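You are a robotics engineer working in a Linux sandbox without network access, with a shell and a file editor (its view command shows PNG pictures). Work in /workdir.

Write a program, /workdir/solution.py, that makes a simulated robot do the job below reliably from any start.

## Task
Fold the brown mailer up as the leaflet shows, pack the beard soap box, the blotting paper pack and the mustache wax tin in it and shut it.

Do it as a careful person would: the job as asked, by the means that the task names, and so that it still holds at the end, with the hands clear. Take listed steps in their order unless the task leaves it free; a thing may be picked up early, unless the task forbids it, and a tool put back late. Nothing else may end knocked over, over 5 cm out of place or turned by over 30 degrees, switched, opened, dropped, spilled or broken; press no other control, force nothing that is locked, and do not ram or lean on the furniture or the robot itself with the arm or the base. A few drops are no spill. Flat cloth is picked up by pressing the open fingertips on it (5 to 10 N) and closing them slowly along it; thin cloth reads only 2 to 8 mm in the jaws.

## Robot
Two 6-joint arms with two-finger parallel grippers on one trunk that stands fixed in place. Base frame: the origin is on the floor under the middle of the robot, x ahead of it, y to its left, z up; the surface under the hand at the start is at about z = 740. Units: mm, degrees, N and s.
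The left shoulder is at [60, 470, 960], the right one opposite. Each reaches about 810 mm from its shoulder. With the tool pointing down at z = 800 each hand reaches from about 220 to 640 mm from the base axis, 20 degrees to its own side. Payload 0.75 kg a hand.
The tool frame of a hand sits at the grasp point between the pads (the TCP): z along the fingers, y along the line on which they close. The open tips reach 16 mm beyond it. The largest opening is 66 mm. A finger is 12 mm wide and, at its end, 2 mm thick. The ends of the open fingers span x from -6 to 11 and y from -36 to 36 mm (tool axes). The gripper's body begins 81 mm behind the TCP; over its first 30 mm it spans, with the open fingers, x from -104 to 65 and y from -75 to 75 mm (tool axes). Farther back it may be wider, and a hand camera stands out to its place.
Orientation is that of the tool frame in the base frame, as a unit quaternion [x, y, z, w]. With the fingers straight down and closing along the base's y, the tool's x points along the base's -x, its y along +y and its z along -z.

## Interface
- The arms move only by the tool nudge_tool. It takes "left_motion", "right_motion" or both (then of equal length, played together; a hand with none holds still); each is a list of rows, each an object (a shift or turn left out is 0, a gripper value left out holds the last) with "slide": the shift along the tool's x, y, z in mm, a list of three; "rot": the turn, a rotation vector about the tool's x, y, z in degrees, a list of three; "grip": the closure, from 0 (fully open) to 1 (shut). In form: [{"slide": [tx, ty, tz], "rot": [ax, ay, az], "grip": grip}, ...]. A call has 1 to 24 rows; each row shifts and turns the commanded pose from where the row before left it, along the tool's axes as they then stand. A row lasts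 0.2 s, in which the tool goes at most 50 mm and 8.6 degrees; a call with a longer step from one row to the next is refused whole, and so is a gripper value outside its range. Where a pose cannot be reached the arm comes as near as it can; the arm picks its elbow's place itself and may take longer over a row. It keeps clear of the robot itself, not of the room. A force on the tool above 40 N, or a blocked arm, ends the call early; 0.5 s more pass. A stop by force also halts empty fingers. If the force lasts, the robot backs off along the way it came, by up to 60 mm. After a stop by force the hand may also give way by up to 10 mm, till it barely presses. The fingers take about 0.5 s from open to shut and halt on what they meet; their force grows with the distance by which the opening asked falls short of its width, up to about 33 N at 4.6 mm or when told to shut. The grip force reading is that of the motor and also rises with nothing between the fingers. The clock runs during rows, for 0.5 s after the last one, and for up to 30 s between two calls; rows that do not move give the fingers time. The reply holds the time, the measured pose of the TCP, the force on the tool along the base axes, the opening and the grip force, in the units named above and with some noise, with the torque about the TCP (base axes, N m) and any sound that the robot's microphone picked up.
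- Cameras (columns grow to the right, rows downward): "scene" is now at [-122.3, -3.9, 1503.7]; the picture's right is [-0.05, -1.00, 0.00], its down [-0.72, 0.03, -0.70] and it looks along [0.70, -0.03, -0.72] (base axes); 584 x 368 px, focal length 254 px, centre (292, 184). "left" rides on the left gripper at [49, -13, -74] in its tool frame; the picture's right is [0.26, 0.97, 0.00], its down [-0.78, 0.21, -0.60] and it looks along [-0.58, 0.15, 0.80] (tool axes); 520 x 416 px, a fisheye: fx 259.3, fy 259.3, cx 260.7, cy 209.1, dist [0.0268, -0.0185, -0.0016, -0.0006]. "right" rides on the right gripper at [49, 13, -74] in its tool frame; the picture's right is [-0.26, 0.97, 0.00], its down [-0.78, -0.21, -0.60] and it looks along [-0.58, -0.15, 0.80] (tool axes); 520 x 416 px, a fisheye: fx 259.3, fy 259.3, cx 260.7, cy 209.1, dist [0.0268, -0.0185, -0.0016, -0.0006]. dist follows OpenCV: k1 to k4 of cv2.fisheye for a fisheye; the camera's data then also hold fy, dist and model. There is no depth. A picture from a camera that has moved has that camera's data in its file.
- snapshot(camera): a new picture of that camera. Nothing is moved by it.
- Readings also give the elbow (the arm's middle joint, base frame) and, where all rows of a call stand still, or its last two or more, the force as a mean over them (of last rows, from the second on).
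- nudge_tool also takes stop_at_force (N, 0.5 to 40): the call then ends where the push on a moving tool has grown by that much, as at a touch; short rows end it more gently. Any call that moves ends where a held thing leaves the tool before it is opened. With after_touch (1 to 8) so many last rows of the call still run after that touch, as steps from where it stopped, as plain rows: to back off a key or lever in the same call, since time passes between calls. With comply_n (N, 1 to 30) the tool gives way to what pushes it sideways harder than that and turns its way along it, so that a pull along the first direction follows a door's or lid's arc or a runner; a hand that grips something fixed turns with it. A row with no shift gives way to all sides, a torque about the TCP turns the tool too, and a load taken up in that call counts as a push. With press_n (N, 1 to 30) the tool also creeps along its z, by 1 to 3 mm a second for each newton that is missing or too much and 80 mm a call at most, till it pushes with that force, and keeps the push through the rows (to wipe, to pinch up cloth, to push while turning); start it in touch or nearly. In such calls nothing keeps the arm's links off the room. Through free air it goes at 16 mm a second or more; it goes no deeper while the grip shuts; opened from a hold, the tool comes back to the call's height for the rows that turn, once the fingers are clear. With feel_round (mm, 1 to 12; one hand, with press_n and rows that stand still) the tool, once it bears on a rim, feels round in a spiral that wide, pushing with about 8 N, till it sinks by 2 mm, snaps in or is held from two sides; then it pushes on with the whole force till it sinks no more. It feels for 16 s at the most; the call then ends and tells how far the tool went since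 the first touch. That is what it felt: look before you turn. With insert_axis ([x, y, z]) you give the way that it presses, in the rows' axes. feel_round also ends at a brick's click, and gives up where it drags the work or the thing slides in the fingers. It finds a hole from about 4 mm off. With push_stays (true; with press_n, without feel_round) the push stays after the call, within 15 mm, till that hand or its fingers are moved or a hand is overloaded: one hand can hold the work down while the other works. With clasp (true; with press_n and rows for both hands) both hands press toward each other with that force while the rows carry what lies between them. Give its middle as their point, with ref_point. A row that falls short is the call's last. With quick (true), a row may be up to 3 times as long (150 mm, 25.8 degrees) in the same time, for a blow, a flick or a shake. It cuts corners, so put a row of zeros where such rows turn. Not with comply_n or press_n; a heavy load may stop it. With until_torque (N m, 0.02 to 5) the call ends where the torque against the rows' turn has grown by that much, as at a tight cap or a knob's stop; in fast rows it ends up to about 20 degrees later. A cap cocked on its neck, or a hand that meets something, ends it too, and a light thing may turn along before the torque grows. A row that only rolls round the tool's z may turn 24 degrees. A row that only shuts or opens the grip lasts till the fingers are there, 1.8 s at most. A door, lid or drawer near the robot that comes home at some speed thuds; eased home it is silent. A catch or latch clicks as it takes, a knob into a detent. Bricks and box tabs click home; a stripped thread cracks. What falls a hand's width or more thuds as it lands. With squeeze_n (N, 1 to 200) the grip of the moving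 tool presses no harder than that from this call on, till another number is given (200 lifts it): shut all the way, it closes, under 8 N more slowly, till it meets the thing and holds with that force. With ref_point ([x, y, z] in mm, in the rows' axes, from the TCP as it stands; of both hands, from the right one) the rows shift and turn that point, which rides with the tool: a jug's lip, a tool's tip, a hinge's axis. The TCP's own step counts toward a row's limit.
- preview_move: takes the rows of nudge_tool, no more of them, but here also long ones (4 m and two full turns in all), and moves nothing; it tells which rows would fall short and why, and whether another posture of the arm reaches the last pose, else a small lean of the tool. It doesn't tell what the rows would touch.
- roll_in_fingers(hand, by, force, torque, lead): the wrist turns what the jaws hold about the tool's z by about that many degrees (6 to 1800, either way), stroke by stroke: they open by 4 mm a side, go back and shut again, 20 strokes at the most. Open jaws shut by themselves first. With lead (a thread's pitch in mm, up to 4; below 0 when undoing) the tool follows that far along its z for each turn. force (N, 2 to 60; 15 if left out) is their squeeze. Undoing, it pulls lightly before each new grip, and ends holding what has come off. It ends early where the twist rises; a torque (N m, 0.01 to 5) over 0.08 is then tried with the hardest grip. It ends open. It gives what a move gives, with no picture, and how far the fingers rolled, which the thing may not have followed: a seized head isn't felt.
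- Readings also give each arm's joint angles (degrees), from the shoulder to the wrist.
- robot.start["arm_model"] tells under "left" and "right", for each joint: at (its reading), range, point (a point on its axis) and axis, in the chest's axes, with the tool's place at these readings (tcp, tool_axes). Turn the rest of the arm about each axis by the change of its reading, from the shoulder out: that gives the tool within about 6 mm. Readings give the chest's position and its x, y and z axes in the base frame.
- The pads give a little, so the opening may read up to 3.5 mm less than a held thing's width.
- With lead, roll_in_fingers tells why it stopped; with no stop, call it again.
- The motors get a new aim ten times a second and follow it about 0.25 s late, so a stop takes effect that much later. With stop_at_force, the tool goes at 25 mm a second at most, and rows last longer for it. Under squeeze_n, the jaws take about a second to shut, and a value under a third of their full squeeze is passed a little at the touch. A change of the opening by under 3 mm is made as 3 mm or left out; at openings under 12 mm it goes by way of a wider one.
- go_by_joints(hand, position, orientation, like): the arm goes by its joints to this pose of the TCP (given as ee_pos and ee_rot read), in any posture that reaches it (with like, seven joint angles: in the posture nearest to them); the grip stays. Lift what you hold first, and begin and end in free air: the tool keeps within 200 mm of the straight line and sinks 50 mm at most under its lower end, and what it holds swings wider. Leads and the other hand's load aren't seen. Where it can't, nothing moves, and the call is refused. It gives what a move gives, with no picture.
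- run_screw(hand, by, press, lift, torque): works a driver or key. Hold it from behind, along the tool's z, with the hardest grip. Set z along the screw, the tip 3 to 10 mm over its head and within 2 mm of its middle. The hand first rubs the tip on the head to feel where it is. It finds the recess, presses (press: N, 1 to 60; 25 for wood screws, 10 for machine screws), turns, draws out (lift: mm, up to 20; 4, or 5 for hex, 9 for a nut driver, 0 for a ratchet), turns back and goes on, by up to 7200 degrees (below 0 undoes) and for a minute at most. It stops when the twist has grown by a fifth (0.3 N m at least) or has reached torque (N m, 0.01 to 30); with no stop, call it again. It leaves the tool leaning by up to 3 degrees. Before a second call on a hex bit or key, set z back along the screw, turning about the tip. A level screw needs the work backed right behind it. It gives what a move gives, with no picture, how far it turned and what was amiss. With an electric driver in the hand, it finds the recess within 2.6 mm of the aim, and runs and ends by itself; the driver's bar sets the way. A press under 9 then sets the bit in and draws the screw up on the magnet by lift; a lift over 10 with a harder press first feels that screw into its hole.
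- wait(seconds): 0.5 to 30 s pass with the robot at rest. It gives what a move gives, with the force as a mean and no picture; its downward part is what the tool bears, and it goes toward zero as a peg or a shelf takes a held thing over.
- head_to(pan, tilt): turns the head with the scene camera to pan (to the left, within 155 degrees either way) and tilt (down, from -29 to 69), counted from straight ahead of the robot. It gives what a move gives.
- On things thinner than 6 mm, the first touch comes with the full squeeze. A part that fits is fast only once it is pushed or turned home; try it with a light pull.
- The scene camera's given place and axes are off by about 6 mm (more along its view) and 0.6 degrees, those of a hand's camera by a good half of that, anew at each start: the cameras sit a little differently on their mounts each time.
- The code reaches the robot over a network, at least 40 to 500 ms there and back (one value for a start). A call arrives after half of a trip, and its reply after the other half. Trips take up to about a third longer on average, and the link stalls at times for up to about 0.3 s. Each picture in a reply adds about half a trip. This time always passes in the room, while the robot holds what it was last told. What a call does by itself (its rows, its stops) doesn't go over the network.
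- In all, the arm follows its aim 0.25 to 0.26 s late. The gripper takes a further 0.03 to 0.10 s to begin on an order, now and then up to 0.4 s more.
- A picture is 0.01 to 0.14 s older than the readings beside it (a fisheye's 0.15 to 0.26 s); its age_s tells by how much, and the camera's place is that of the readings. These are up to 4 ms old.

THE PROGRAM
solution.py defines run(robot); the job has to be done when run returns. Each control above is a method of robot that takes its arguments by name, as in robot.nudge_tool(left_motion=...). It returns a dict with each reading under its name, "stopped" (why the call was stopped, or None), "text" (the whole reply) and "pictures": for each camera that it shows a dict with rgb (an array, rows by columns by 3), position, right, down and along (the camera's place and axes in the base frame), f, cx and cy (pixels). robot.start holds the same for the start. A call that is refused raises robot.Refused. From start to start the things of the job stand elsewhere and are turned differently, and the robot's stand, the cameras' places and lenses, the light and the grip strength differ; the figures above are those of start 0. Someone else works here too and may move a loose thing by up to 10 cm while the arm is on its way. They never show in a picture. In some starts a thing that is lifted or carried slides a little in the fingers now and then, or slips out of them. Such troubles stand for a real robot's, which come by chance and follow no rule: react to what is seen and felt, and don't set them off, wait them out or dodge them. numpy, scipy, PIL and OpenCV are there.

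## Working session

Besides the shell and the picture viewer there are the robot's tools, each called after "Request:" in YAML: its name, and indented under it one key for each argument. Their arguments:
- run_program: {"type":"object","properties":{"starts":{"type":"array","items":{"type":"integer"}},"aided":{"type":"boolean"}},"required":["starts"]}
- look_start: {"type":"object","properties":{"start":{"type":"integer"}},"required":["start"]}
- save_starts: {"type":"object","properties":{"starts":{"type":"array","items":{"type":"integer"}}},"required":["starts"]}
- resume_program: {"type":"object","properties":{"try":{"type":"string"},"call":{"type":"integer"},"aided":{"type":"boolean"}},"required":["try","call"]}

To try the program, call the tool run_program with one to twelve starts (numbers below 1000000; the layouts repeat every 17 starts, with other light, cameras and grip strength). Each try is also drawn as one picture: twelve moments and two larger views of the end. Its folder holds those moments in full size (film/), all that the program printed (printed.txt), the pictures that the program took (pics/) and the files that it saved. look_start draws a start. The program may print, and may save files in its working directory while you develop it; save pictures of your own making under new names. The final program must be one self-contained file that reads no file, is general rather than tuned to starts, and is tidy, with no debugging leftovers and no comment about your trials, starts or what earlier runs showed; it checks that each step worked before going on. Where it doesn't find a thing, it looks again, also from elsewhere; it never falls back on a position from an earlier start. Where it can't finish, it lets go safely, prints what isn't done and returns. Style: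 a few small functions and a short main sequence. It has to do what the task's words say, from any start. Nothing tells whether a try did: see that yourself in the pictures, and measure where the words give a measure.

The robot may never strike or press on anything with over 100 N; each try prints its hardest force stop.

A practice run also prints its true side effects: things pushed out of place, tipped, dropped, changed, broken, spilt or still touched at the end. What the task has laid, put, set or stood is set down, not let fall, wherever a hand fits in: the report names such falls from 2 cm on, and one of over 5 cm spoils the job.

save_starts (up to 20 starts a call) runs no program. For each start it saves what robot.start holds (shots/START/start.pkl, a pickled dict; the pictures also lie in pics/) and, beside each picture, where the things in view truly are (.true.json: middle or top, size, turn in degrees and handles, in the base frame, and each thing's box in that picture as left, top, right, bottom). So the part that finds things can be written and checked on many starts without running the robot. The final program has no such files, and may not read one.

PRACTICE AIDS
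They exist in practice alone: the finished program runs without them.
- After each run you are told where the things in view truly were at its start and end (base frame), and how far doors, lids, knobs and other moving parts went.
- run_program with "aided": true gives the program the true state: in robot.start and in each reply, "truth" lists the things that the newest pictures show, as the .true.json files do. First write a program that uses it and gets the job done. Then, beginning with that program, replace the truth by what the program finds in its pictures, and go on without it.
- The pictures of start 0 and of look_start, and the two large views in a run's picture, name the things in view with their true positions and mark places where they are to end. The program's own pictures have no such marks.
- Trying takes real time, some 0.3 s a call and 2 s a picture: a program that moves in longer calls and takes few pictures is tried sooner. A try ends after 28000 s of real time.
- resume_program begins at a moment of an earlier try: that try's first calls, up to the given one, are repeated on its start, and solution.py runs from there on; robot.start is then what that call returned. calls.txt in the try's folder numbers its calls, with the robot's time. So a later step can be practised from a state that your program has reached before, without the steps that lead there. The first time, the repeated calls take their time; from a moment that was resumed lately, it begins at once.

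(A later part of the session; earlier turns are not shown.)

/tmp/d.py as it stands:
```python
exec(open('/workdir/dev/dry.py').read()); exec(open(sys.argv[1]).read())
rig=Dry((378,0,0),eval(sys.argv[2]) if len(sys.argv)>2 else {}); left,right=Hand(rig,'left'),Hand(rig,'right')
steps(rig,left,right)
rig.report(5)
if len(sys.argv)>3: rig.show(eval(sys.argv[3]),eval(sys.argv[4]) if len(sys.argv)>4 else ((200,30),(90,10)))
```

```bash
cd /workdir; cat src/10_kin.py src/40_vision.py src/50_belief.py src/70_setup.py
```

```text
# ---------------------------------------------------------------- arm kinematics

UPPER_ARM = np.array([59.55, 0.0, 300.0])
FOREARM = 300.0
HAND = 199.8


def shoulder(hand):
    return np.array([60.0, 470.0 * SIDE[hand], 960.0])


def chain(hand, q):
    """A point on each joint's axis, the axes, and the tool's pose."""
    s, p0 = SIDE[hand], shoulder(hand)
    r0 = rz(-s * q[0])
    r1 = r0 @ ry(q[1])
    r2 = r1 @ ry(q[2] - 90)
    r3 = r2 @ rx(-s * q[3])
    r4 = r3 @ ry(q[4])
    r5 = r4 @ rx(-s * q[5])
    p1 = p0 + r1 @ UPPER_ARM
    p2 = p1 + r2[:, 0] * FOREARM
    axes = [-s * UP, r0[:, 1], r1[:, 1], -s * r2[:, 0], r3[:, 1], -s * r4[:, 0]]
    tool = pose(r5 @ ry(90), p2 + r5[:, 0] * HAND)
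    return np.array([p0, p0, p1, p2, p2, p2]), np.array(axes), tool


def forward(hand, q):
    return chain(hand, q)[2]


def inverse(hand, tool):
    """The joint angles for a tool pose, elbow up and wrist bent down."""
    s = SIDE[hand]
    w = tool[:3, 3] - tool[:3, 2] * HAND - shoulder(hand)
    upper, r = np.linalg.norm(UPPER_ARM), np.hypot(w[0], w[1])
    d = min(np.hypot(r, w[2]), upper + FOREARM - 0.01)
    rise = np.arctan2(w[2], r) + np.arccos((upper ** 2 + d * d - FOREARM ** 2) / (2 * upper * d))
    heading = np.degrees(np.arctan2(w[1], w[0]))
    lean = np.degrees(np.arctan2(UPPER_ARM[2], UPPER_ARM[0]) - rise)
    dip = -np.degrees(np.arctan2(w[2] - upper * np.sin(rise), r - upper * np.cos(rise)))
    m = (rz(heading) @ ry(dip)).T @ tool[:3, :3] @ ry(-90)
    roll, bend, twist = np.degrees([np.arctan2(m[1, 0], -m[2, 0]), np.arccos(np.clip(m[0, 0], -1, 1)),
                                    np.arctan2(m[0, 1], m[0, 2])])
    return wrap(np.array([-s * heading, lean, dip - lean + 90, -s * roll, bend, -s * twist]))


def torques(hand, q, point, force):
    """The joint torques (N m) of a force at a point of the hand."""
    points, axes, tool = chain(hand, q)
    return np.cross(axes, apply(tool, point) - points) @ np.asarray(force, float) / 1000


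# ---------------------------------------------------------------- pictures

class Picture:
    """A camera picture with its lens model."""

    def __init__(self, data):
        axes = np.array([data["right"], data["down"], data["along"]]).T
        self.pose = pose(Rotation.from_matrix(axes).as_matrix(), data["position"])
        self.focal = np.array([data["f"], data.get("fy", data["f"])])
        self.centre = np.array([data["cx"], data["cy"]])
        self.dist = data.get("dist") if data.get("model") == "fisheye" else None
        self.rgb = cv2.GaussianBlur(data["rgb"].astype(np.float32), (0, 0), 0.6)
        soft = cv2.GaussianBlur(self.rgb, (0, 0), 0.8) + 4
        self.warmth = np.log(soft[..., 0] / soft[..., 2])
        self.light = soft.max(2)
        self.white = np.percentile(self.light, 90)
        self.dark = self.light < 0.36 * self.white

    def bent(self, angle):
        return angle * np.polyval([*self.dist[::-1], 1], angle * angle)

    def project(self, points):
        """Pixels of points given in the camera's frame."""
        if self.dist is None:
            scale = 1 / np.maximum(points[..., 2], 1e-3)
        else:
            r = np.hypot(points[..., 0], points[..., 1]) + 1e-9
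            scale = self.bent(np.minimum(np.arctan2(r, points[..., 2]), 1.5)) / r
        return self.centre + self.focal * points[..., :2] * scale[..., None]

    def rays(self, pixels):
        xy = (np.asarray(pixels, float) - self.centre) / self.focal
        if self.dist is None:
            return unit(np.concatenate([xy, np.ones_like(xy[..., :1])], -1))
        r = np.linalg.norm(xy, axis=-1, keepdims=True) + 1e-9
        angle = np.minimum(r, 1.4)
        for _ in range(5):
            angle = np.minimum(angle + r - self.bent(angle), 1.5)
        return np.concatenate([xy / r * np.sin(angle), np.cos(angle)], -1)

    def inside(self, pixels, margin=4):
        size = np.array(self.dark.shape[::-1])
        return np.all((pixels > margin) & (pixels < size - 1 - margin), -1)


def sample(image, pixels):
    return map_coordinates(image, [pixels[..., 1], pixels[..., 0]], order=1, mode="nearest", output=np.float32)


def profiles(image, pixels, normals, offsets, spread=1.0):
    """The image along each normal, averaged over three parallel lines."""
    line = pixels[:, None] + normals[:, None] * offsets[None, :, None]
    along = (normals[:, ::-1] * (1, -1))[:, None] * spread
    return sum(sample(image, line + k * along) for k in (-1, 0, 1)) / 3


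def best_peak(score, offsets, reach):
    """The offset and height of each row's best local maximum, nearer ones preferred."""
    peak = np.zeros_like(score, bool)
    peak[:, 1:-1] = (score[:, 1:-1] >= score[:, :-2]) & (score[:, 1:-1] > score[:, 2:])
    peak &= np.abs(offsets) <= reach
    k = np.argmax(np.where(peak, score * (1 - 0.5 * (offsets / reach) ** 2), -1), 1).clip(1, len(offsets) - 2)
    rows = np.arange(len(score))
    a, b, c = score[rows, k - 1], score[rows, k], score[rows, k + 1]
    shift = np.clip(0.5 * (c - a) / np.maximum(2 * b - a - c, 1e-9), -0.5, 0.5)
    return offsets[k] + shift * (offsets[1] - offsets[0]), np.where(peak[rows, k], b, 0)


def visible_edges(picture, camera, angles):
    """The edge samples that the camera (its pose in the mailer's frame) should see."""
    poses = fold(angles)
    to_camera = np.array([inv(camera) @ poses[n] for n in NAMES])[EDGE_PANEL]
    rot, shift = to_camera[:, :3, :3], to_camera[:, :3, 3]

    def pixels(points):
        return picture.project(np.einsum("nij,nj->ni", rot, points) + shift)

    eye = -np.einsum("nji,nj->ni", rot, shift) - EDGE_POINT
    face = np.sign(eye[:, 2:]) * UP * CARD / 2
    cut_seen = (np.sum(eye * EDGE_OUT, 1) > 0) & ~EDGE_CREASE
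    points = EDGE_POINT + np.where(cut_seen[:, None], -face, face)
    at = pixels(points)
    tangent = unit(pixels(points + np.cross(UP, EDGE_OUT)) - at)
    normals = tangent[:, ::-1] * (1, -1)
    inner = pixels(EDGE_POINT + face - 2 * EDGE_OUT)
    normals *= np.sign(np.sum(normals * (at - inner), 1))[:, None]
    own, beyond, farther = (cast(poses, camera[:3, 3], picture.rays(p) @ camera[:3, :3].T)
                            for p in (inner, at + 1.5 * normals, at + 4 * normals))
    slant = np.abs(unit(eye)[:, 2])
    seen = picture.inside(at) & (own == EDGE_PANEL) & (slant > 0.12)
    flat = np.array([abs(angles.get(n, 0)) < 12 and "top" not in n and "inner" not in n for n in NAMES])
    crease = seen & EDGE_CREASE & flat[EDGE_PANEL] & (eye[:, 2] > 0) & (slant > 0.3)
    rim = seen & ~EDGE_CREASE & (beyond == 255) & ((farther == 255) | (EDGE_PANEL == 0))
    keep = crease | rim
    width = np.linalg.norm(pixels(points + 4 * EDGE_OUT) - at, axis=1)
    return dict(panel=EDGE_PANEL[keep], point=points[keep], at=at[keep], normal=normals[keep],
                crease=crease[keep], width=width[keep])


def match_edges(picture, edges, reach):
    """Where the picture shows each edge sample: its offset along the normal, and a weight."""
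    at, normals, crease = edges["at"], edges["normal"], edges["crease"]
    offsets = np.arange(-reach - 1, reach + 1.1, 0.5)

    def line(image, shift, spread=1.0):
        return profiles(image, at + normals * np.reshape(shift, (-1, 1)), normals, offsets, spread)

    blue, green = picture.rgb[..., 2], picture.rgb[..., 1]
    inner, outer = line(picture.warmth, -3.5), line(picture.warmth, 2.0)
    clear = (line(picture.light, -4) > 0.3 * picture.white) & (line(picture.light, 2.5) > 0.36 * picture.white)
    step = (line(blue, 0.75) - line(blue, -0.75)) / picture.white * (inner - outer > 0.12) * clear
    width = np.clip(edges["width"], 2, 12)
    left, middle, right = line(green, -width, 3), (line(green, -width / 4, 3) + line(green, width / 4, 3)) / 2, line(green, width, 3)
    ridge = ((np.minimum(left, right) + (left + right) / 2) / 2 - middle) / (middle + 1)
    ridge *= (middle > 0.33 * picture.white) & (np.abs(left - right) < 0.15 * middle) & (ridge < 0.25)
    found, height = best_peak(np.where(crease[:, None], ridge, step), offsets, reach)
    weight = np.where(crease, (height > 0.03) * np.minimum(1.0, 3 / width), height > 0.04)
    return found, weight


def fit_mailer(picture, predict, mean, cov, reaches=(20, 12, 7, 4, 3)):
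    """Fit the unknowns x of predict(x) -> (camera pose, hinge angles) to the mailer's edges.

    Returns x, its covariance, the edge samples and which of them agree."""
    x, prior = np.array(mean, float), np.linalg.inv(cov)
    for reach in reaches:
        edges = visible_edges(picture, *predict(x))
        found, weight = match_edges(picture, edges, reach)

        def offsets(x):
            camera, angles = predict(x)
            poses = fold(angles)
            t = np.array([inv(camera) @ poses[n] for n in NAMES])[edges["panel"]]
            at = picture.project(np.einsum("nij,nj->ni", t[:, :3, :3], edges["point"]) + t[:, :3, 3])
            return np.sum((at - edges["at"]) * edges["normal"], 1)

        start, dx = offsets(x), np.zeros(len(x))
        slope = np.array([(offsets(x + d) - start) / 0.01 for d in np.eye(len(x)) * 0.01]).T
        for scale in np.geomspace(reach, max(reach / 5, 0.8), 6):
            miss = found - slope @ dx
            w = (weight / (1 + (miss / scale) ** 2)) ** 2 / max(2.0, scale) ** 2
            information = slope.T @ (slope * w[:, None]) + prior
            dx = np.linalg.solve(information, slope.T @ (w * found) - prior @ (x - mean))
        x = x + dx
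    edges["miss"] = found - slope @ dx
    edges["agree"] = (weight > 0) & (np.abs(edges["miss"]) < 1.5)
    edges["hidden"] = sample(picture.dark.astype(np.float32), edges["at"] + 2 * edges["normal"]) > 0
    return x, np.linalg.inv(information), edges


# ---------------------------------------------------------------- calibration and tracking

# Corners of a finger's outline: tool x, distance outward from its gripping face, tool z.
FINGER_CORNERS = np.array([[-10.92, 2.57, -10.4], [-1.52, 0.01, 16.12], [7.59, 0.14, 16.39],
                           [8.1, 1.84, 16.78], [13.12, 12.31, -7.87]])
MOUNT_SPREAD = np.array([2.5, 2.5, 3.5, 0.3, 0.3, 0.3])


def camera_mount(hand):
    s = SIDE[hand]
    axes = np.array([[0.256 * s, 0.9667, 0], [-0.7756, 0.2055 * s, -0.5969], [-0.577, 0.1528 * s, 0.8023]]).T
    return pose(Rotation.from_matrix(axes).as_matrix(), [48.55, -13.0 * s, -73.8])


def fit_fingers(picture, hand, gap):
    """How a hand's camera really sits on its mount, from the outline of the open fingers."""
    points, tangents = [], []
    for sign in (1, -1):
        corners = (FINGER_CORNERS + (0, gap / 2, 0)) * (1, sign, 1)
        for a, b in corners[[(0, 1), (1, 2), (3, 4)]]:
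            points += list(np.linspace(0.85 * a + 0.15 * b, 0.15 * a + 0.85 * b, 8))
            tangents += [unit(b - a) * sign] * 8

    def pixels(x, shift=0):
        return picture.project(apply(inv(camera_mount(hand) @ small_pose(x)), np.array(points) + shift))

    x, prior, red = np.zeros(6), np.diag(MOUNT_SPREAD ** -2), picture.rgb[..., 0]
    for reach in (26, 16, 10, 5, 3, 2):
        at, offsets = pixels(x), np.arange(-reach - 1, reach + 1.1, 0.5)
        normals = unit(pixels(x, tangents) - at)[:, ::-1] * (1, -1)
        step = profiles(red, at + 0.75 * normals, normals, offsets) - profiles(red, at - 0.75 * normals, normals, offsets)
        step *= profiles(picture.light, at - 3 * normals, normals, offsets) < 0.4 * picture.white
        found, height = best_peak(step / picture.white, offsets, reach)
        slope = np.array([np.sum((pixels(x + d) - at) * normals, 1) / 0.01 for d in np.eye(6) * 0.01]).T
        dx = np.zeros(6)
        for scale in np.geomspace(reach, max(reach / 4, 0.6), 5):
            w = (height > 0.06) / (1 + ((found - slope @ dx) / scale) ** 2) / max(1.0, scale) ** 2
            information = slope.T @ (slope * w[:, None]) + prior
            dx = np.linalg.solve(information, slope.T @ (w * found) - prior @ x)
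        x = x + dx
    return x, np.linalg.inv(information), np.mean((height > 0.06) & (np.abs(found) < 1))


class Belief:
    """A Kalman estimate of the arms' and cameras' errors and of the mailer's pose and hinge angles."""

    JOINTS = {"left": slice(0, 6), "right": slice(6, 12)}
    BASE = {"left": slice(12, 18), "right": slice(18, 24)}
    CAMERA = {"left": slice(24, 30), "right": slice(30, 36), "scene": slice(36, 42)}
    JITTER, BOX = slice(42, 48), slice(48, 54)
    HINGE = {name: 54 + k for k, name in enumerate(HINGES)}

    def __init__(self):
        self.x = np.zeros(54 + len(HINGES))
        self.cov = np.diag(np.concatenate([
            [1.0, 0.5, 0.6, 2.5, 1.2, 2.5] * 2, [3, 3, 1.5, 0.3, 0.3, 0.05] * 2, MOUNT_SPREAD, MOUNT_SPREAD,
            [5, 5, 8, 0.6, 0.6, 0.6], [1] * 6, [20, 20, 0.05, 0.02, 0.02, 4], [0.05] * len(HINGES)]) ** 2)

    def reset(self, part, mean, spread):
        """Forget what was known of a part of the state."""
        index = np.atleast_1d(np.arange(len(self.x))[part])
        self.cov[index, :] = self.cov[:, index] = 0
        self.cov[np.ix_(index, index)] = spread if np.ndim(spread) == 2 else np.diag(np.ones(len(index)) * np.square(spread))
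        self.x[part] = mean

    def loosen(self, shift, degrees):
        """The mailer may have slid and turned by about so much."""
        self.cov[self.BOX, self.BOX] += np.diag(np.square([shift, shift, 0, 0, 0, degrees]))

    def expect(self, angles, spread):
        for name, angle in angles.items():
            self.reset(self.HINGE[name], angle, spread)

    def angles(self, x=None):
        x = self.x if x is None else x
        return {name: x[k] for name, k in self.HINGE.items()}

    def box(self, x=None):
        b = (self.x if x is None else x)[self.BOX]
        return pose(rz(b[5]) @ rx(b[3]) @ ry(b[4]), b[:3] + (TABLE + CARD / 2) * UP)

    def base(self, hand, x):
        return pose(None, shoulder(hand)) @ small_pose(x[self.BASE[hand]]) @ pose(None, -shoulder(hand))

    def tool(self, hand, q, x=None):
        """Where the tool truly is at these joint readings."""
        x = self.x if x is None else x
        return self.base(hand, x) @ forward(hand, q + x[self.JOINTS[hand]])

    def joints(self, hand, tool):
        """The joint readings at which the tool truly is there."""
        return inverse(hand, inv(self.base(hand, self.x)) @ tool) - self.x[self.JOINTS[hand]]

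    def camera_model(self, name, picture):
        """The camera's true pose as a function of the state."""
        if name == "scene":
            return lambda x: picture.pose @ small_pose(x[self.CAMERA[name]])
        mount = camera_mount(name)
        q = inverse(name, picture.pose @ inv(mount))
        return lambda x: self.tool(name, q, x) @ small_pose(x[self.JITTER]) @ mount @ small_pose(x[self.CAMERA[name]])

    def camera(self, name, picture):
        return self.camera_model(name, picture)(self.x)

    def update(self, name, picture, reaches):
        """Take in a picture of the mailer. Returns the share of the expected edges that it shows."""
        self.reset(self.JITTER, 0, [0.5, 0.5, 0.4, 0.12, 0.12, 0.12])
        camera = self.camera_model(name, picture)
        x, cov, edges = fit_mailer(picture, lambda x: (inv(self.box(x)) @ camera(x), self.angles(x)),
                                   self.x, self.cov, reaches)
        share = edges["agree"].sum() / ((~edges["hidden"]).sum() + 10)
        self.edges = edges
        if share > 0.45:
            self.x, self.cov = x, (cov + cov.T) / 2
        return share


def table_view(picture, camera, xs, ys, z=TABLE):
    """The pixels at which a grid of places at height z is seen."""
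    grid = np.stack(np.meshgrid(xs, ys, [z], indexing="ij"), -1)[:, :, 0]
    return picture.project(apply(inv(camera), grid))


def find_blank(picture, camera):
    """The flat blank's x, y and heading, by matching its outline with the brown patch on the table."""
    cell = 4.0
    xs, ys = np.arange(-200, 900, cell), np.arange(-700, 700, cell)
    pixels = table_view(picture, camera, xs, ys)
    warmth = sample(picture.warmth, pixels)
    usable = picture.inside(pixels) & (sample(picture.light, pixels) > 0.4 * picture.white)
    usable &= ((xs > 200) & (xs < 700))[:, None]
    brown = np.abs(warmth - np.percentile(warmth[usable], 40) - 0.45) < 0.24
    evidence = np.where(usable, np.where(brown, 1, -1), 0).astype(np.float32)
    span = np.arange(-80, 81) * cell
    grid = np.stack(np.meshgrid(span, span, [0], indexing="ij"), -1)[:, :, 0]
    best = (-np.inf,)
    for heading in range(-70, 71, 2):
        shape = (panel_at(grid @ rz(heading)) != 255).astype(np.float32)
        score = cv2.matchTemplate(evidence, shape, cv2.TM_CCORR) / shape.sum()
        i, j = np.unravel_index(score.argmax(), score.shape)
        best = max(best, (score[i, j], xs[i + 80], ys[j + 80], heading))
    return best[1:] if best[0] > 0.35 else None


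# ---------------------------------------------------------------- finding the mailer

def home(hand):
    return at(attitude(180), (350, 330 * SIDE[hand], 1000), OPENING)


def calibrate(rig):
    belief = rig.belief
    for hand in SIDE:
        rig.jump(hand, home(hand).tool)
        x, cov, share = fit_fingers(rig.picture(hand), hand, rig.arms[hand].gap)
        belief.reset(belief.CAMERA[hand], x, cov)
    rig.take(rig.robot.head_to(pan=0, tilt=55))
    scene = rig.picture("scene")
    x, y, heading = find_blank(scene, scene.pose)
    belief.x[belief.BOX] = x, y, 0, 0, 0, heading
    print(belief.update("scene", scene, (7, 4, 3, 2)))
    centre = belief.box()[:3, 3]
    for hand, s in SIDE.items():
        for heading, lean, toward, shift in ((180, 20, 90, (0, 40, 130)), (90, 35, 90, (10, 120, 90)), (150, 25, 30, (60, 20, 110))):
            way = at(attitude(heading * s, lean, toward * s), centre + np.multiply(shift, (1, s, 1)), OPENING)
            rig.go(hand, way, way, step=40)
            print(hand, rig.look(hand, (28, 20, 12, 7, 4, 3)))
        rig.go(hand, home(hand), step=40)
```

```bash
cd /workdir; cat dev/build.py dev/rec.py dev/dry.py dev/d.py dev/dd dev/e12.py dev/e11.py dev/view.py dev/lib.py; ls runs
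```

```text
"""build.py exp.py [run start checkpoint]: make solution.py for an experiment; prints what resume_program needs"""
import sys,glob,pickle
s=''.join(open(f).read() for f in sorted(glob.glob('/workdir/src/[0-8]*.py')))
s+=open('/workdir/dev/rec.py').read()+'\n'+open(sys.argv[1]).read()
if len(sys.argv)>2:
    d=glob.glob(f'/workdir/runs/{int(sys.argv[2]):03d}_start{sys.argv[3]}')[0]
    L=pickle.load(open(d+'/log.pkl','rb')); c=[kw for m,kw,r in L if m=='note' and kw['tag']=='checkpoint' and kw['name']==sys.argv[4]][-1]
    total=sum(m not in('note','start') for m,_,_ in L); lines=open(d+'/calls.txt').read().strip().split('\n'); last=int(lines[-1].split()[0])
    s+=f'\nSTATE={c["state"]!r}\nRESUME={sys.argv[4]!r}\n'; print('resume',d,'call',c['call']+last-total)
else: s+='\nSTATE=None\nRESUME=None\n'
compile(s,'solution.py','exec'); open('/workdir/solution.py','w').write(s)
import pickle as _pk, traceback as _tb
np.set_printoptions(precision=1,suppress=True,linewidth=170)
class Rec:
    def __init__(s,robot):
        s._r=robot; s.start=robot.start; s.Refused=robot.Refused; s.log=[]; s.n=0; s.truth={}; s._add('start',{},robot.start)
    def _add(s,m,kw,r):
        d={k:v for k,v in r.items() if k not in('pictures',)}
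        d['pictures']={}
        for c,p in r.get('pictures',{}).items():
            d['pictures'][c]={k:v for k,v in p.items() if k!='rgb'}
            d['pictures'][c]['png']=cv2.imencode('.png',p['rgb'])[1].tobytes()
        s.log.append((m,kw,d)); s.last=r
    def note(s,tag,**kw): s.log.append(('note',dict(tag=tag,call=s.n,**kw),{}))
    def __getattr__(s,m):
        f=getattr(s._r,m)
        def g(**kw):
            r=f(**kw); s.n+=1; s._add(m,kw,r)
            for l in r.get('text','').split('\n'):
                if 'click' in l or 'thud' in l or 'sound' in l or 'crack' in l: say('SOUND',l[:120])
            return r
        return g
REC=[None]
def note(tag,**kw): REC[0].note(tag,**kw)
_upd=Belief.update
def _update(s,name,picture,*a,**k):
    x0,c0=s.x.copy(),s.cov.copy(); r=_upd(s,name,picture,*a,**k); note('fit',name=name,x0=x0,cov0=c0,x=s.x.copy(),share=r,args=a,edges=s.edges); return r
Belief.update=_update
_mv=Rig.move
def _move(s,paths,*a,**k):
    try: _mv(s,paths,*a,**k)
    finally:
        for h in paths:
            A=s.arms[h]; note('moved',h=h,want=A.way.tool,tool=A.tool(),q=A.q.copy(),qd=s.belief.joints(h,A.way.tool),qc=inverse(h,A.command),heading=A.heading.copy(),trim=A.trim.copy(),force=A.way.force,ft=s.reply[h+'_ft_force'],box=s.belief.box())
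Rig.move=_move
def say(*a): note('say',text=' '.join(str(x) for x in a))
def short(n): return n[13:].replace('lid wing','wing').replace('wall top','top').replace(' wall','').replace(' flap','')
def truth(rig,cam='scene',tag=''):
    R=REC[0]; T=[]
    for c in cam.split():
        t=rig.robot.snapshot(camera=c).get('truth') or []; T+=t.get('things',t) if isinstance(t,dict) else t
    d={short(t['name']):t['now'] for t in T if 'now' in t}; b=[(*t['centre'],wrap(t['yaw']+90),t['tilt']) for t in T if t['name']=='brown mailer'][:1]
    bel=rig.belief.angles(); sh=lambda k:k.replace('left ','L').replace('right ','R').replace(' ear','E')
    note('state',label=tag,angles={**bel,**d},box=pose(rz(b[0][3]),np.add(b[0][:3],(0,0,.4))) if b else rig.belief.box(),**{h:(a.tool(),a.gap) for h,a in rig.arms.items()})
    say('T',tag,' '.join(f'{sh(k)} {d[k]:.0f}'+(f'({bel[k]:.0f})' if abs(bel[k]-d[k])>2.5 and SHOW_BELIEF else '') for k in HINGES if k in d and (abs(d[k])>1.5 or SHOW_BELIEF and abs(bel[k])>3)),'| box',*[f'{v:.0f}' for v in (b[0] if b else ())],'bel',rig.belief.x[Belief.BOX][[0,1,5]],'F',*[np.round(a.force).astype(int) for a in rig.arms.values()]); return d
SHOW_BELIEF=False
def mark(rig,label,cam='scene'):
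    truth(rig,cam,label); checkpoint(rig,label)
def where(rig,h,finger=0,tag=''):
    A=rig.arms[h]; B=inv(rig.belief.box())
    say(tag,h,'tip',apply(B,A.tip(finger)),'want',apply(B@A.way.tool,TIP+(0,finger*A.way.gap/2,0)),'gap',A.gap,'F',rig.reply[h+'_ft_force'],[l for l in rig.reply['text'].split('\n') if 'sound' in l or 'hear' in l])
def checkpoint(rig,name):
    import base64
    st=dict(x=rig.belief.x,cov=rig.belief.cov,arms={h:{k:(v.__dict__ if k=='way' else v) for k,v in a.__dict__.items() if k!='belief'} for h,a in rig.arms.items()},extra={k:v for k,v in rig.__dict__.items() if k not in('robot','belief','arms','reply','seen')})
    note('checkpoint',name=name,state=_pk.dumps(st))
def restore(rig):
    st=_pk.loads(STATE); rig.belief.x,rig.belief.cov=st['x'],st['cov']; rig.__dict__.update(st['extra']); rig.reply=rig.robot.start
    for h,d in st['arms'].items():
        w=d.pop('way'); rig.arms[h].__dict__.update(d); rig.arms[h].way=Way(w['tool'],w['gap'],w['force'])
def run(robot):
    REC[0]=r=Rec(robot)
    try: main(r)
    except Exception as e: say('ERR',[f'{f.name}:{f.lineno}' for f in _tb.extract_tb(e.__traceback__)][1:],repr(e)[:200])
    finally: _pk.dump(r.log,open('log.pkl','wb'))
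def now(rig,*names):
    t=rig.robot.last.get('truth') or []; d={short(x['name']):x['now'] for x in t if 'now' in x}; return [d.get(n) for n in names]
def survey(rig,*cams):
    """stand-in: hinge angles from the truth, the pose from the pictures"""
    names=('scene',*cams); P=[]; d={}
    for c in names:
        r=rig.robot.snapshot(camera=c); P.append(Picture(r['pictures'][c])); d.update({short(t['name']):t['now'] for t in r['truth'] if 'now' in t})
        b=[t for t in r['truth'] if t['name']=='brown mailer']
        if b: box=b[0]
    note('survey',angles=dict(d),prior=rig.belief.angles(),box=box,x=rig.belief.x.copy(),cov=rig.belief.cov.copy(),names=names)
    rig.belief.expect(d,0.3)
    if np.hypot(*(rig.belief.x[Belief.BOX][:2]-box['centre'][:2]))>8: rig.belief.x[Belief.BOX][:2]=box['centre'][:2]; rig.belief.x[53]=wrap(box['yaw']+90); say('JUMPED')
    say('shares',*[round(rig.belief.update(c,p,(7,4,3,2) if c=='scene' else (12,7,4,3)),2) for c,p in zip(names,P)])
"""Dry run: a fake robot that follows the waypoints, with clearances to the card, table, platform and other hand."""
exec(open('/workdir/dev/lib.py').read())
from scipy.spatial import ConvexHull,cKDTree
from scipy.ndimage import distance_transform_edt as edt
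def bx(x,y,z): return np.array([(a,b,c) for a in x for b in y for c in z],float)
FING=np.array([(x,y,16.5) for x in(-1.5,7.5) for y in(0,2)]+[(-25,y,-43) for y in(0,25)]+[(19,0,-30),(19,21,-30),(27,1,-50),(27,25,-50)]+[(x,y,-72) for x in(-19,19) for y in(6.5,25)],float)
def hulls(hand,gap):
    s=SIDE[hand]
    return {'f+':FING+(0,gap/2,0),'f-':(FING+(0,gap/2,0))*(1,-1,1),'rail':bx((-17,17),(-74,74),(-72,-97)),'d405':bx((-112,-65),(-35,35),(-97,-137)),
      'motor':bx((-65,12),(-20,20),(-97,-135)),'eye':bx((43,67),(-13*s-12,-13*s+12),(-70,-94)),'stalk':bx((17,45),(-13*s-6,-13*s+6),(-80,-97)),'wrist':bx((-35,35),(-35,35),(-135,-230))}
def surf(V,d):
    H=ConvexHull(V); out=[]
    for t in V[H.simplices]:
        n=int(max(np.linalg.norm(t-np.roll(t,1,0),axis=1))/d)+1
        out+=[t[0]+(t[1]-t[0])*i/n+(t[2]-t[0])*j/n for i in range(n+1) for j in range(n+1-i)]
    out=np.array(out); _,k=np.unique(np.round(out/d*1.3),axis=0,return_index=True); return np.vstack([out[k],V])
_C={}
def cloud(hand,gap):
    key=(hand,round(gap))
    if key not in _C:
        d={}
        for n,V in hulls(hand,round(gap)).items():
            p=surf(V,2.5 if n[0]=='f' else 5)
            if n[0]=='f': d['tip'+n[1]]=p[p[:,2]>6]; d[n]=p[p[:,2]<=6]
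            else: d[n]=p
        _C[key]=(list(d),np.vstack(list(d.values())),np.concatenate([[k]*len(p) for k,p in enumerate(d.values())]))
    return _C[key]
def _sd(n):
    m=np.zeros((1000,1200),np.uint8); cv2.fillPoly(m,[np.round((np.array(PANELS[n][3])+(300,250))*16).astype(np.int32)],1,shift=3); return (edt(m==0)/2).astype(np.float32)
SD={n:_sd(n) for n in NAMES}
def panel_dist(n,T,P):
    p=apply(inv(T),P); c=np.round((p[:,:2]+(300,250))*2).astype(int); cc=np.clip(c,0,(1199,999))
    return np.hypot(SD[n][cc[:,1],cc[:,0]]+np.abs(c-cc).sum(1)/2,np.maximum(np.abs(p[:,2])-CARD/2,0))
def clearances(state,hand):
    """{(part, thing): distance}"""
    tool,gap=state[hand]; names,P,lab=cloud(hand,gap); P=apply(tool,P); out={}
    def add(thing,d):
        if d.min()<14:
            for k in np.unique(lab[d<14]): out[names[k],thing]=d[lab==k].min()
    poses=fold(state['angles'])
    for n in NAMES:
        T=state['box']@poses[n]
        if n!='floor' and abs(T[2,2]-1)<1e-4 and abs(T[2,3]-741.4)<.5: continue
        add(n,panel_dist(n,T,P))
    add('table',P[:,2]-TABLE); add('platform',np.hypot(np.maximum(P[:,0]-175,0),np.maximum(np.abs(P[:,2]-825)-9,0)))
    t2,g2=state[OTHER[hand]]
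    if np.linalg.norm(t2[:3,3]-tool[:3,3])<420:
        d=cKDTree(apply(t2,cloud(OTHER[hand],g2)[1][::3])).query(P,distance_upper_bound=45)[0]; add('other+25',d-25)
    return out
def draw(state,az=200,el=30,size=(400,330),scale=0.85,centre=(0,0,70)):
    R=ry(el)@rz(-az); B=inv(state['box']); faces=[]
    poses=fold(state['angles'])
    for n in NAMES:
        o=np.array(PANELS[n][3],float); T=poses[n]; faces.append((apply(T,np.c_[o,0*o[:,0]]),np.array([205,160,105]),T[:3,2],-500 if abs(T[2,2]-1)<1e-3 and abs(T[2,3])<.5 else 0))
    for h in SIDE:
        tool,gap=state[h]
        for V in hulls(h,gap).values():
            V=apply(B@tool,V); H=ConvexHull(V)
            for t,e in zip(V[H.simplices],H.equations):
                if (R@e[:3])[0]>0: faces.append((t,np.array([90,110,170] if h=='left' else [90,160,110]),e[:3],0))
    im=np.full((size[1],size[0],3),250,np.uint8); zb=np.full(im.shape[:2],-1e9); yy,xx=np.mgrid[:size[1],:size[0]]
    for V,col,n,bias in faces:
        p=(V-centre)@R.T; q=np.c_[size[0]/2+p[:,1]*scale,size[1]/2-p[:,2]*scale]; nn=R@n
        if abs(nn[0])<1e-3: nn[0]=1e-3
        m=np.zeros(im.shape[:2],np.uint8); pts=[np.round(q*4).astype(np.int32)]; cv2.fillPoly(m,pts,1,shift=2)
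        if len(V)>3: cv2.polylines(m,pts,True,2,1,shift=2)
        w=np.nonzero(m); dep=np.clip(p[0,0]-(nn[1]*(xx[w]-q[0,0])-nn[2]*(yy[w]-q[0,1]))/scale/nn[0],p[:,0].min(),p[:,0].max()); ok=dep>zb[w]
        w=(w[0][ok],w[1][ok]); zb[w]=dep[ok]; im[w]=(col*(0.65+0.35*abs(n@unit([-.3,.5,.8]))))[None]*np.where(m[w]==2,.5,1)[:,None]
    return im
class Dry(Rig):
    def __init__(s,box=(300,0,0),angles={}):
        s.belief=Belief(); s.belief.x[s.belief.BOX]=box[0],box[1],0,0,0,box[2]; s.belief.expect(angles,1); s.states=[]; s.label=''; s.base='floor'
        s.arms={h:Arm(h,s.belief,s._reply({k:home(k) for k in SIDE})) for h in SIDE}
    def _reply(s,ways):
        r={}
        for h,w in ways.items(): r.update({h+'_ee_rot':Rotation.from_matrix(w.tool[:3,:3]).as_quat(),h+'_ee_pos':w.tool[:3,3],h+'_finger_gap':w.gap,h+'_ft_force':[0,0,0]})
        return r
    def move(s,paths,step=20):
        for ways in zip(*paths.values()):
            starts=[s.arms[h].way for h in paths]; n=max(s.row_count(a,b,8) for a,b in zip(starts,ways)); a0=s.belief.angles(); a1=dict(a0)
            for w in ways: a1.update(getattr(w,'angles',{})); s.base=getattr(w,'base',s.base)
            for t in np.arange(1,n+1)/n:
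                for h,a,b in zip(paths,starts,ways): s.arms[h].way=a.toward(b,t)
                s.states.append(dict(label=s.label,moving=list(paths),end=t==1,angles=(A:={k:a0[k]+(a1[k]-a0[k])*t for k in a0}),box=s.belief.box()@inv(fold(A)[s.base]),**{h:(s.arms[h].way.tool,s.arms[h].way.gap) for h in SIDE}))
            s.belief.expect(a1,1)
        s.take(s._reply({h:s.arms[h].way for h in SIDE}))
    def settle(s,*a,**k): pass
    def press(s,*a,**k): pass
    def pause(s,t): pass
    def look(s,*a,**k): return 1
    def feel(s,hand,way,force,direction=-UP,*a,**k):
        s.go(hand,way); return way
    def report(s,limit=8,only=None):
        for label in dict.fromkeys(st['label'] for st in s.states):
            if only and not any(label.startswith(o) for o in only): continue
            worst={}; Q={h:[] for h in SIDE}
            for i,st in enumerate(s.states):
                if st['label']!=label: continue
                for h in SIDE:
                    q=inverse(h,st[h][0]); w=np.linalg.norm(apply(st[h][0],(0,0,-HAND))-shoulder(h))
                    if h in st['moving']: Q[h].append([w,*q])
                    for (part,thing),d in clearances(st,h).items():
                        k=(h[0]+':'+part,thing)
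                        if d<limit and d<worst.get(k,(99,))[0]-.01: worst[k]=(d,i)
            ids=[i for i,st in enumerate(s.states) if st['label']==label]
            txt=f'{label} [{ids[0]}-{ids[-1]}]'
            for h,q in Q.items():
                if q: q=np.array(q); txt+=f' {h[0]}: reach {q[:,0].max():.0f} roll {q[:,4].min():.0f}..{q[:,4].max():.0f} bend {q[:,5].min():.0f}..{q[:,5].max():.0f} twist {q[:,6].min():.0f}..{q[:,6].max():.0f}'+(' ELBOW' if q[:,3].max()>172 else '')
            print(txt); w=[f'{k[0]}/{k[1].replace("left ","L").replace("right ","R")} {d:.0f}@{i}' for k,(d,i) in worst.items() if not(k[1] in('table','floor') and d>-1.5 and ('tip' in k[0] or d>2 and ':f' in k[0]))]
            if w: print('    ',', '.join(w))
    def show(s,ids,views=((200,30),),cols=4,**k): sheet([draw(s.states[i],a,e,**k) for a,e in views for i in ids],cols=cols,labels=list(ids)*len(views))
_last=[None]; _spot=Hand.spot; _way=Hand.way
def _spot2(s,panel,point,angles,base='floor'): _last[0]=dict(angles,base=base); return _spot(s,panel,point,angles,base)
Hand.spot=_spot2
def _way2(s,*a,**k):
    w=_way(s,*a,**k)
    if _last[0] is not None: w.base=_last[0].pop('base'); w.angles={n.replace('left',s.name):v for n,v in _last[0].items()}; _last[0]=None
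    return w
Hand.way=_way2
def mark(rig,label,*a,**k): rig.label=f'{label}#{len(rig.states)}'
def say(*a): pass
def survey(rig,*a,**k): rig.base='floor'
def now(*a): return []
def joint_margin(hand,tool):
    q=inverse(hand,tool); w=np.linalg.norm(apply(tool,(0,0,-HAND))-shoulder(hand))
    return min((600-w)/2,q[4]-20,170-abs(q[3]),170-abs(q[5]),(170-q[2]))
def search(rig,ids,hand,points,headings=range(-180,180,15),leans=(0,15,25,35,45),towards=(45,60,75,90,105,120,135),gap=0,top=8,skip=('tip',)):
    """the best stances for a hand that stands still through these states"""
    H=Hand(rig,hand); out=[]
    for p in points:
        for hd in headings:
            for ln in leans:
                for tw in (towards if ln else (90,)):
                    w=_way(H,np.array([*p,1.4][:3],float),(hd,ln,tw),gap); jm=joint_margin(hand,w.tool)
                    if jm<0: continue
                    worst=(14,'')
                    for i in ids:
                        st=dict(rig.states[i]); st[hand]=(w.tool,gap)
                        for (part,thing),d in clearances(st,hand).items():
                            if thing in('table','floor') and part[:-1] in('tip','f'): d=14 if d>1 or part[0]=='t' else 0
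                            if thing=='other+25': d+=10
                            if d<worst[0]: worst=(d,f'{part}/{thing}@{i}')
                        if worst[0]<1: break
                    out.append((round(min(worst[0],jm/1.5),1),round(jm),tuple(p),(hd,ln,tw),worst[1]))
    for o in sorted(out,key=lambda o:(-o[0],-o[1]))[:top]: print(*o)
exec(open('/workdir/dev/dry.py').read()); exec(open(sys.argv[1]).read())
rig=Dry(globals().get("START",(378,0,0)),globals().get("ANGLES",{})); left,right=Hand(rig,'left'),Hand(rig,'right')
steps(rig,left,right)
rig.report(5)
if len(sys.argv)>2: rig.show(eval(sys.argv[2]),eval(sys.argv[3]) if len(sys.argv)>3 else ((200,30),(90,10)))
#!/bin/bash
python3 /workdir/dev/d.py "$@" | sed 's/[lr]:\(tip\|f\)[+-]\/\(tuck\) [0-9]*@[0-9]*,\? \?//g' | grep -v '^ *$'
START=(372,0,0); ANGLES={'back':25}
def steps(rig,left,right):
    fold_front(rig,left,right); fold_back(rig,left,right)
def main(robot):
    rig=Rig(robot); restore(rig); left,right=Hand(rig,'left'),Hand(rig,'right')
    if RESUME=='pry front': left.shift((-15,0,70)); rig.belief.expect({'back':25},5); left.leave(); right.leave((0,20,90)); mark(rig,'broken')
    steps(rig,left,right)
def attempt(rig,hand,panel,edge,inward,stance,finger,angles,push,step=5,rise=.6,ts=(.16,.3,.38,.46,.54,.62),follow=0,holder=None):
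    edge,inward=np.array([*edge,0.]),unit([*inward,0])
    def way(p,f=(0,0,0),R=np.eye(3)):
        w=hand.way(p,stance,OPENING,finger,f); B=rig.belief.box()[:3,:3]
        return at(B@R@B.T@w.tool[:3,:3],apply(rig.belief.box(),p),OPENING,finger,w.force)
    outside=edge-7*inward
    hand.swing(way(outside+40*UP)); hand.go(way(outside+20*UP)); rig.belief.loosen(3,1); s=rig.look(hand.name)
    hand.go(way(outside+8*UP)); rig.feel(hand.name,way(outside+4*UP),2.0); level=(hand.tip(finger)[2]+rise)*UP; a0=now(rig,*angles)
    hand.go(way(edge+level),way(edge+level,push*inward),step=2); t0=hand.tip(finger); out=[]
    for t in ts:
        part={k:v*t for k,v in angles.items()}; radial=fold(part)[panel][:3,:3]@inward
        R=fold({k:v*follow for k,v in part.items()})[panel][:3,:3]
        hand.go(way(spot(panel,edge,part)+level,push*radial,R),step=step); a=now(rig,*angles); out.append((a[0],round(float(hand.tip(finger)[1]),1)))
        if a[0]<1.5: break
    say('TRY',stance,push,follow,'a0',a0,'level',level[2].round(1),'tip',t0,out)
    hand.shift(-25*radial,step=10); hand.shift(15*UP); r=now(rig,*angles)[0]
    if r>.25:
        p=edge+12*inward; hand.go(way(p+70*UP),way(p+4*UP,-3*UP)); rig.pause(4); hand.go(way(p+40*UP)); say('residual',r,now(rig,*angles))
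def main(robot):
    rig=Rig(robot); restore(rig); left,right=Hand(rig,'left'),Hand(rig,'right'); A={'back':32,'lid':20}
    rig.press('right',16)
    for stance,push,follow in (((110,4.5,20),6,0),((110,4.5,20),6,1),((110,4.5,20),3,1),((110,27,70),11,0),((110,12,20),6,1)):
        attempt(rig,left,'left wing',(218,99),(-.94,-.34),stance,1,A,push,follow=follow)
    mark(rig,'end')
"""view.py run start labels(comma) [az,el;az,el] [scale] [centre]: render true states; label@cam shows the snapshot"""
exec(open('/workdir/dev/dry.py').read())
L=load(int(sys.argv[1]),sys.argv[2]); labels=sys.argv[3].split(',')
views=[tuple(map(float,v.split(','))) for v in (sys.argv[4] if len(sys.argv)>4 else '200,30').split(';')]
scale=float(sys.argv[5]) if len(sys.argv)>5 else .85; centre=eval(sys.argv[6]) if len(sys.argv)>6 else (0,0,70)
S={}; last={}
for m,kw,r in L:
    if m=='snapshot': last.update(r['pictures'])
    if m=='note' and kw['tag']=='state': S[kw['label']]=dict(kw,pics=dict(last))
ims=[];lab=[]
for l in labels:
    if '@' in l:
        l,c=l.split('@'); p=S[l]['pics'][c]
        if c=='scene':
            P=Picture(p); u,v=P.project(apply(inv(P.pose)@S[l]['box'],(0,0,50))).astype(int); u=np.clip(u,80,504); v=np.clip(v,66,302); ims.append(cv2.resize(p['rgb'][v-66:v+66,u-80:u+80],(400,330),interpolation=cv2.INTER_CUBIC))
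        else: ims.append(cv2.resize(p['rgb'],(412,330),interpolation=cv2.INTER_AREA))
        lab.append(l)
    else:
        for a,e in views: ims.append(draw(S[l],a,e,scale=scale,centre=centre)); lab.append(l)
sheet(ims,cols=min(4,len(ims)) if len(ims)!=6 else 3,labels=lab)
import glob,pickle,json,sys,os
for _f in sorted(glob.glob('/workdir/src/[0-8]*.py')): exec(compile(open(_f).read(),_f,'exec'))
sys.path.insert(0,'/workdir/dev')
from lib0 import sheet,load,pics
def overlay(p,edges=None,camera=None,angles=None,s=2):
    im=cv2.resize(p['rgb'],None,fx=s,fy=s,interpolation=cv2.INTER_CUBIC)
    if camera is not None:
        P=Picture(p); poses=fold(angles)
        for n in NAMES:
            o=np.array(PANELS[n][3],float); o=np.vstack([np.linspace(a,b,8) for a,b in zip(o,np.roll(o,-1,0))])
            c=apply(inv(camera)@poses[n],np.c_[o,np.zeros(len(o))]); q=(P.project(c)+.5)*s-.5
            if c[:,2].min()>5: cv2.polylines(im,[(q*4).astype(np.int32)],True,(0,120,255),1,cv2.LINE_AA,2)
    if edges is not None:
        for a,g,h in zip(edges['at'],edges['agree'],edges['hidden']):
            cv2.circle(im,tuple((((a+.5)*s-.5)*4).astype(int)),5,(0,255,0) if g else (120,120,120) if h else (255,0,0),-1,cv2.LINE_AA,2)
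    return im
TRUE=np.load('/workdir/dev/true_poses.npy')
def mpose(x,y,yaw): return pose(rz(yaw),[x,y,TABLE+CARD/2])
def true_pose(st): x,y,a=TRUE[st%17]; return mpose(x,y,a+90)
def rpose(r,h): return pose(Rotation.from_quat(r[h+'_ee_rot']).as_matrix(),r[h+'_ee_pos'])
def plot(series,path='/tmp/a.png',cols=3,size=(420,300)):
    """series: list of (title,[(x,y),...])"""
    ims=[]
    for title,cs in series:
        im=np.full((size[1],size[0],3),255,np.uint8); X=np.concatenate([c[0] for c in cs]); Y=np.concatenate([c[1] for c in cs])
        x0,x1,y0,y1=X.min(),X.max()+1e-9,Y.min(),Y.max()+1e-9
        f=lambda x,y:(int(45+(x-x0)/(x1-x0)*(size[0]-60)),int(size[1]-25-(y-y0)/(y1-y0)*(size[1]-55)))
        for t in np.linspace(0,1,5):
            x,y=x0+t*(x1-x0),y0+t*(y1-y0); cv2.line(im,f(x,y0),f(x,y1),(225,225,225)); cv2.line(im,f(x0,y),f(x1,y),(225,225,225))
            cv2.putText(im,f'{x:.3g}',(f(x,y0)[0]-15,size[1]-8),0,.35,(0,0,0)); cv2.putText(im,f'{y:.3g}',(2,f(x0,y)[1]),0,.35,(0,0,0))
        for (x,y),col in zip(cs,[(0,0,200),(200,0,0),(0,150,0),(200,120,0),(150,0,150),(0,150,150)]*3):
            pts=[f(a,b) for a,b in zip(x,y)]; cv2.polylines(im,[np.array(pts)],False,col,1,cv2.LINE_AA)
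            for p in pts: cv2.circle(im,p,2,col,-1)
        ims.append(im)
    sheet(ims,path,cols,labels=[s[0] for s in series])
002_start9
003_start0
004_start0
005_start0
005_start1
005_start15
006_start15
007_start15
008_start15
009_start15
010_start15
011_start15
012_start15
013_start15
014_start15
015_start15
016_start15
017_start15
018_start15
019_start15
020_start15
021_start15
022_start15
023_start15
024_start15
025_start15
026_start15
027_start15
028_start15
029_start15
030_start15
```

View /workdir/start0/pics/000_scene.png

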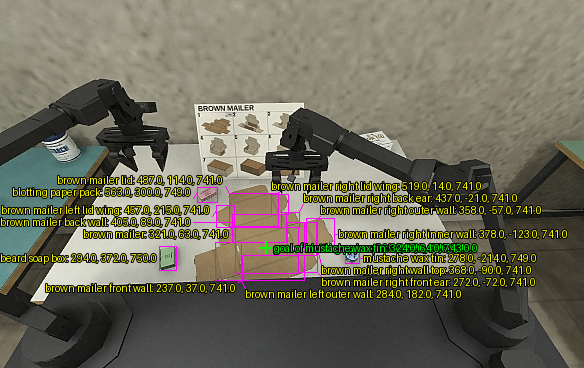

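```bash
cd /workdir; dev/dd dev/e12.py "[40,70,100,130]" ; ls runs/030_start15 runs/030_start15/film | head -40
```

```text
 [0-183] l: reach 496 roll -7..-0 bend 51..80 twist 28..160 r: reach 520 roll 1..35 bend 37..80 twist 22..32
     r:eye/other+25 -11@171, l:f-/other+25 -7@171, l:rail/other+25 3@136, l:tip+/front 0@167, l:f+/front 4@170, r:rail/other+25 3@175, r:stalk/other+25 5@175
pry front#184 [184-260] l: reach 485 roll -126..-6 bend 6..60 twist 134..163 r: reach 513 roll 35..35 bend 37..37 twist 22..22
     l:f-/other+25 -2@184, r:eye/other+25 -5@184, l:eye/platform 0@231, l:stalk/platform 0@236, l:tip+/front 0@240, l:tip-/front 0@240, l:f+/front 0@241, l:rail/platform 1@241, l:f-/front 0@241
over#261 [261-394] l: reach 414 roll -113..0 bend 6..81 twist 26..142 r: reach 513 roll 0..35 bend 37..81 twist 22..29
     l:tip+/front 0@263, l:tip-/front 0@266, l:f+/front 0@266, l:f-/front 0@269
front#395 [395-571] l: reach 593 roll 1..127 bend 63..80 twist -118..23 r: reach 412 roll 1..79 bend 32..80 twist -39..25
     l:f-/lid 3@531
over#572 [572-706] l: reach 481 roll 0..126 bend 63..81 twist -108..26 r: reach 414 roll 0..79 bend 32..81 twist -39..26
runs/030_start15:
calls.txt
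film
film.png
log.pkl
pics
printed.txt
solution.py

runs/030_start15/film:
00_185s.png
01_197s.png
02_223s.png
03_249s.png
04_279s.png
05_288s.png
06_313s.png
07_335s.png
08_355s.png
09_382s.png
10_404s.png
11_405s.png
```

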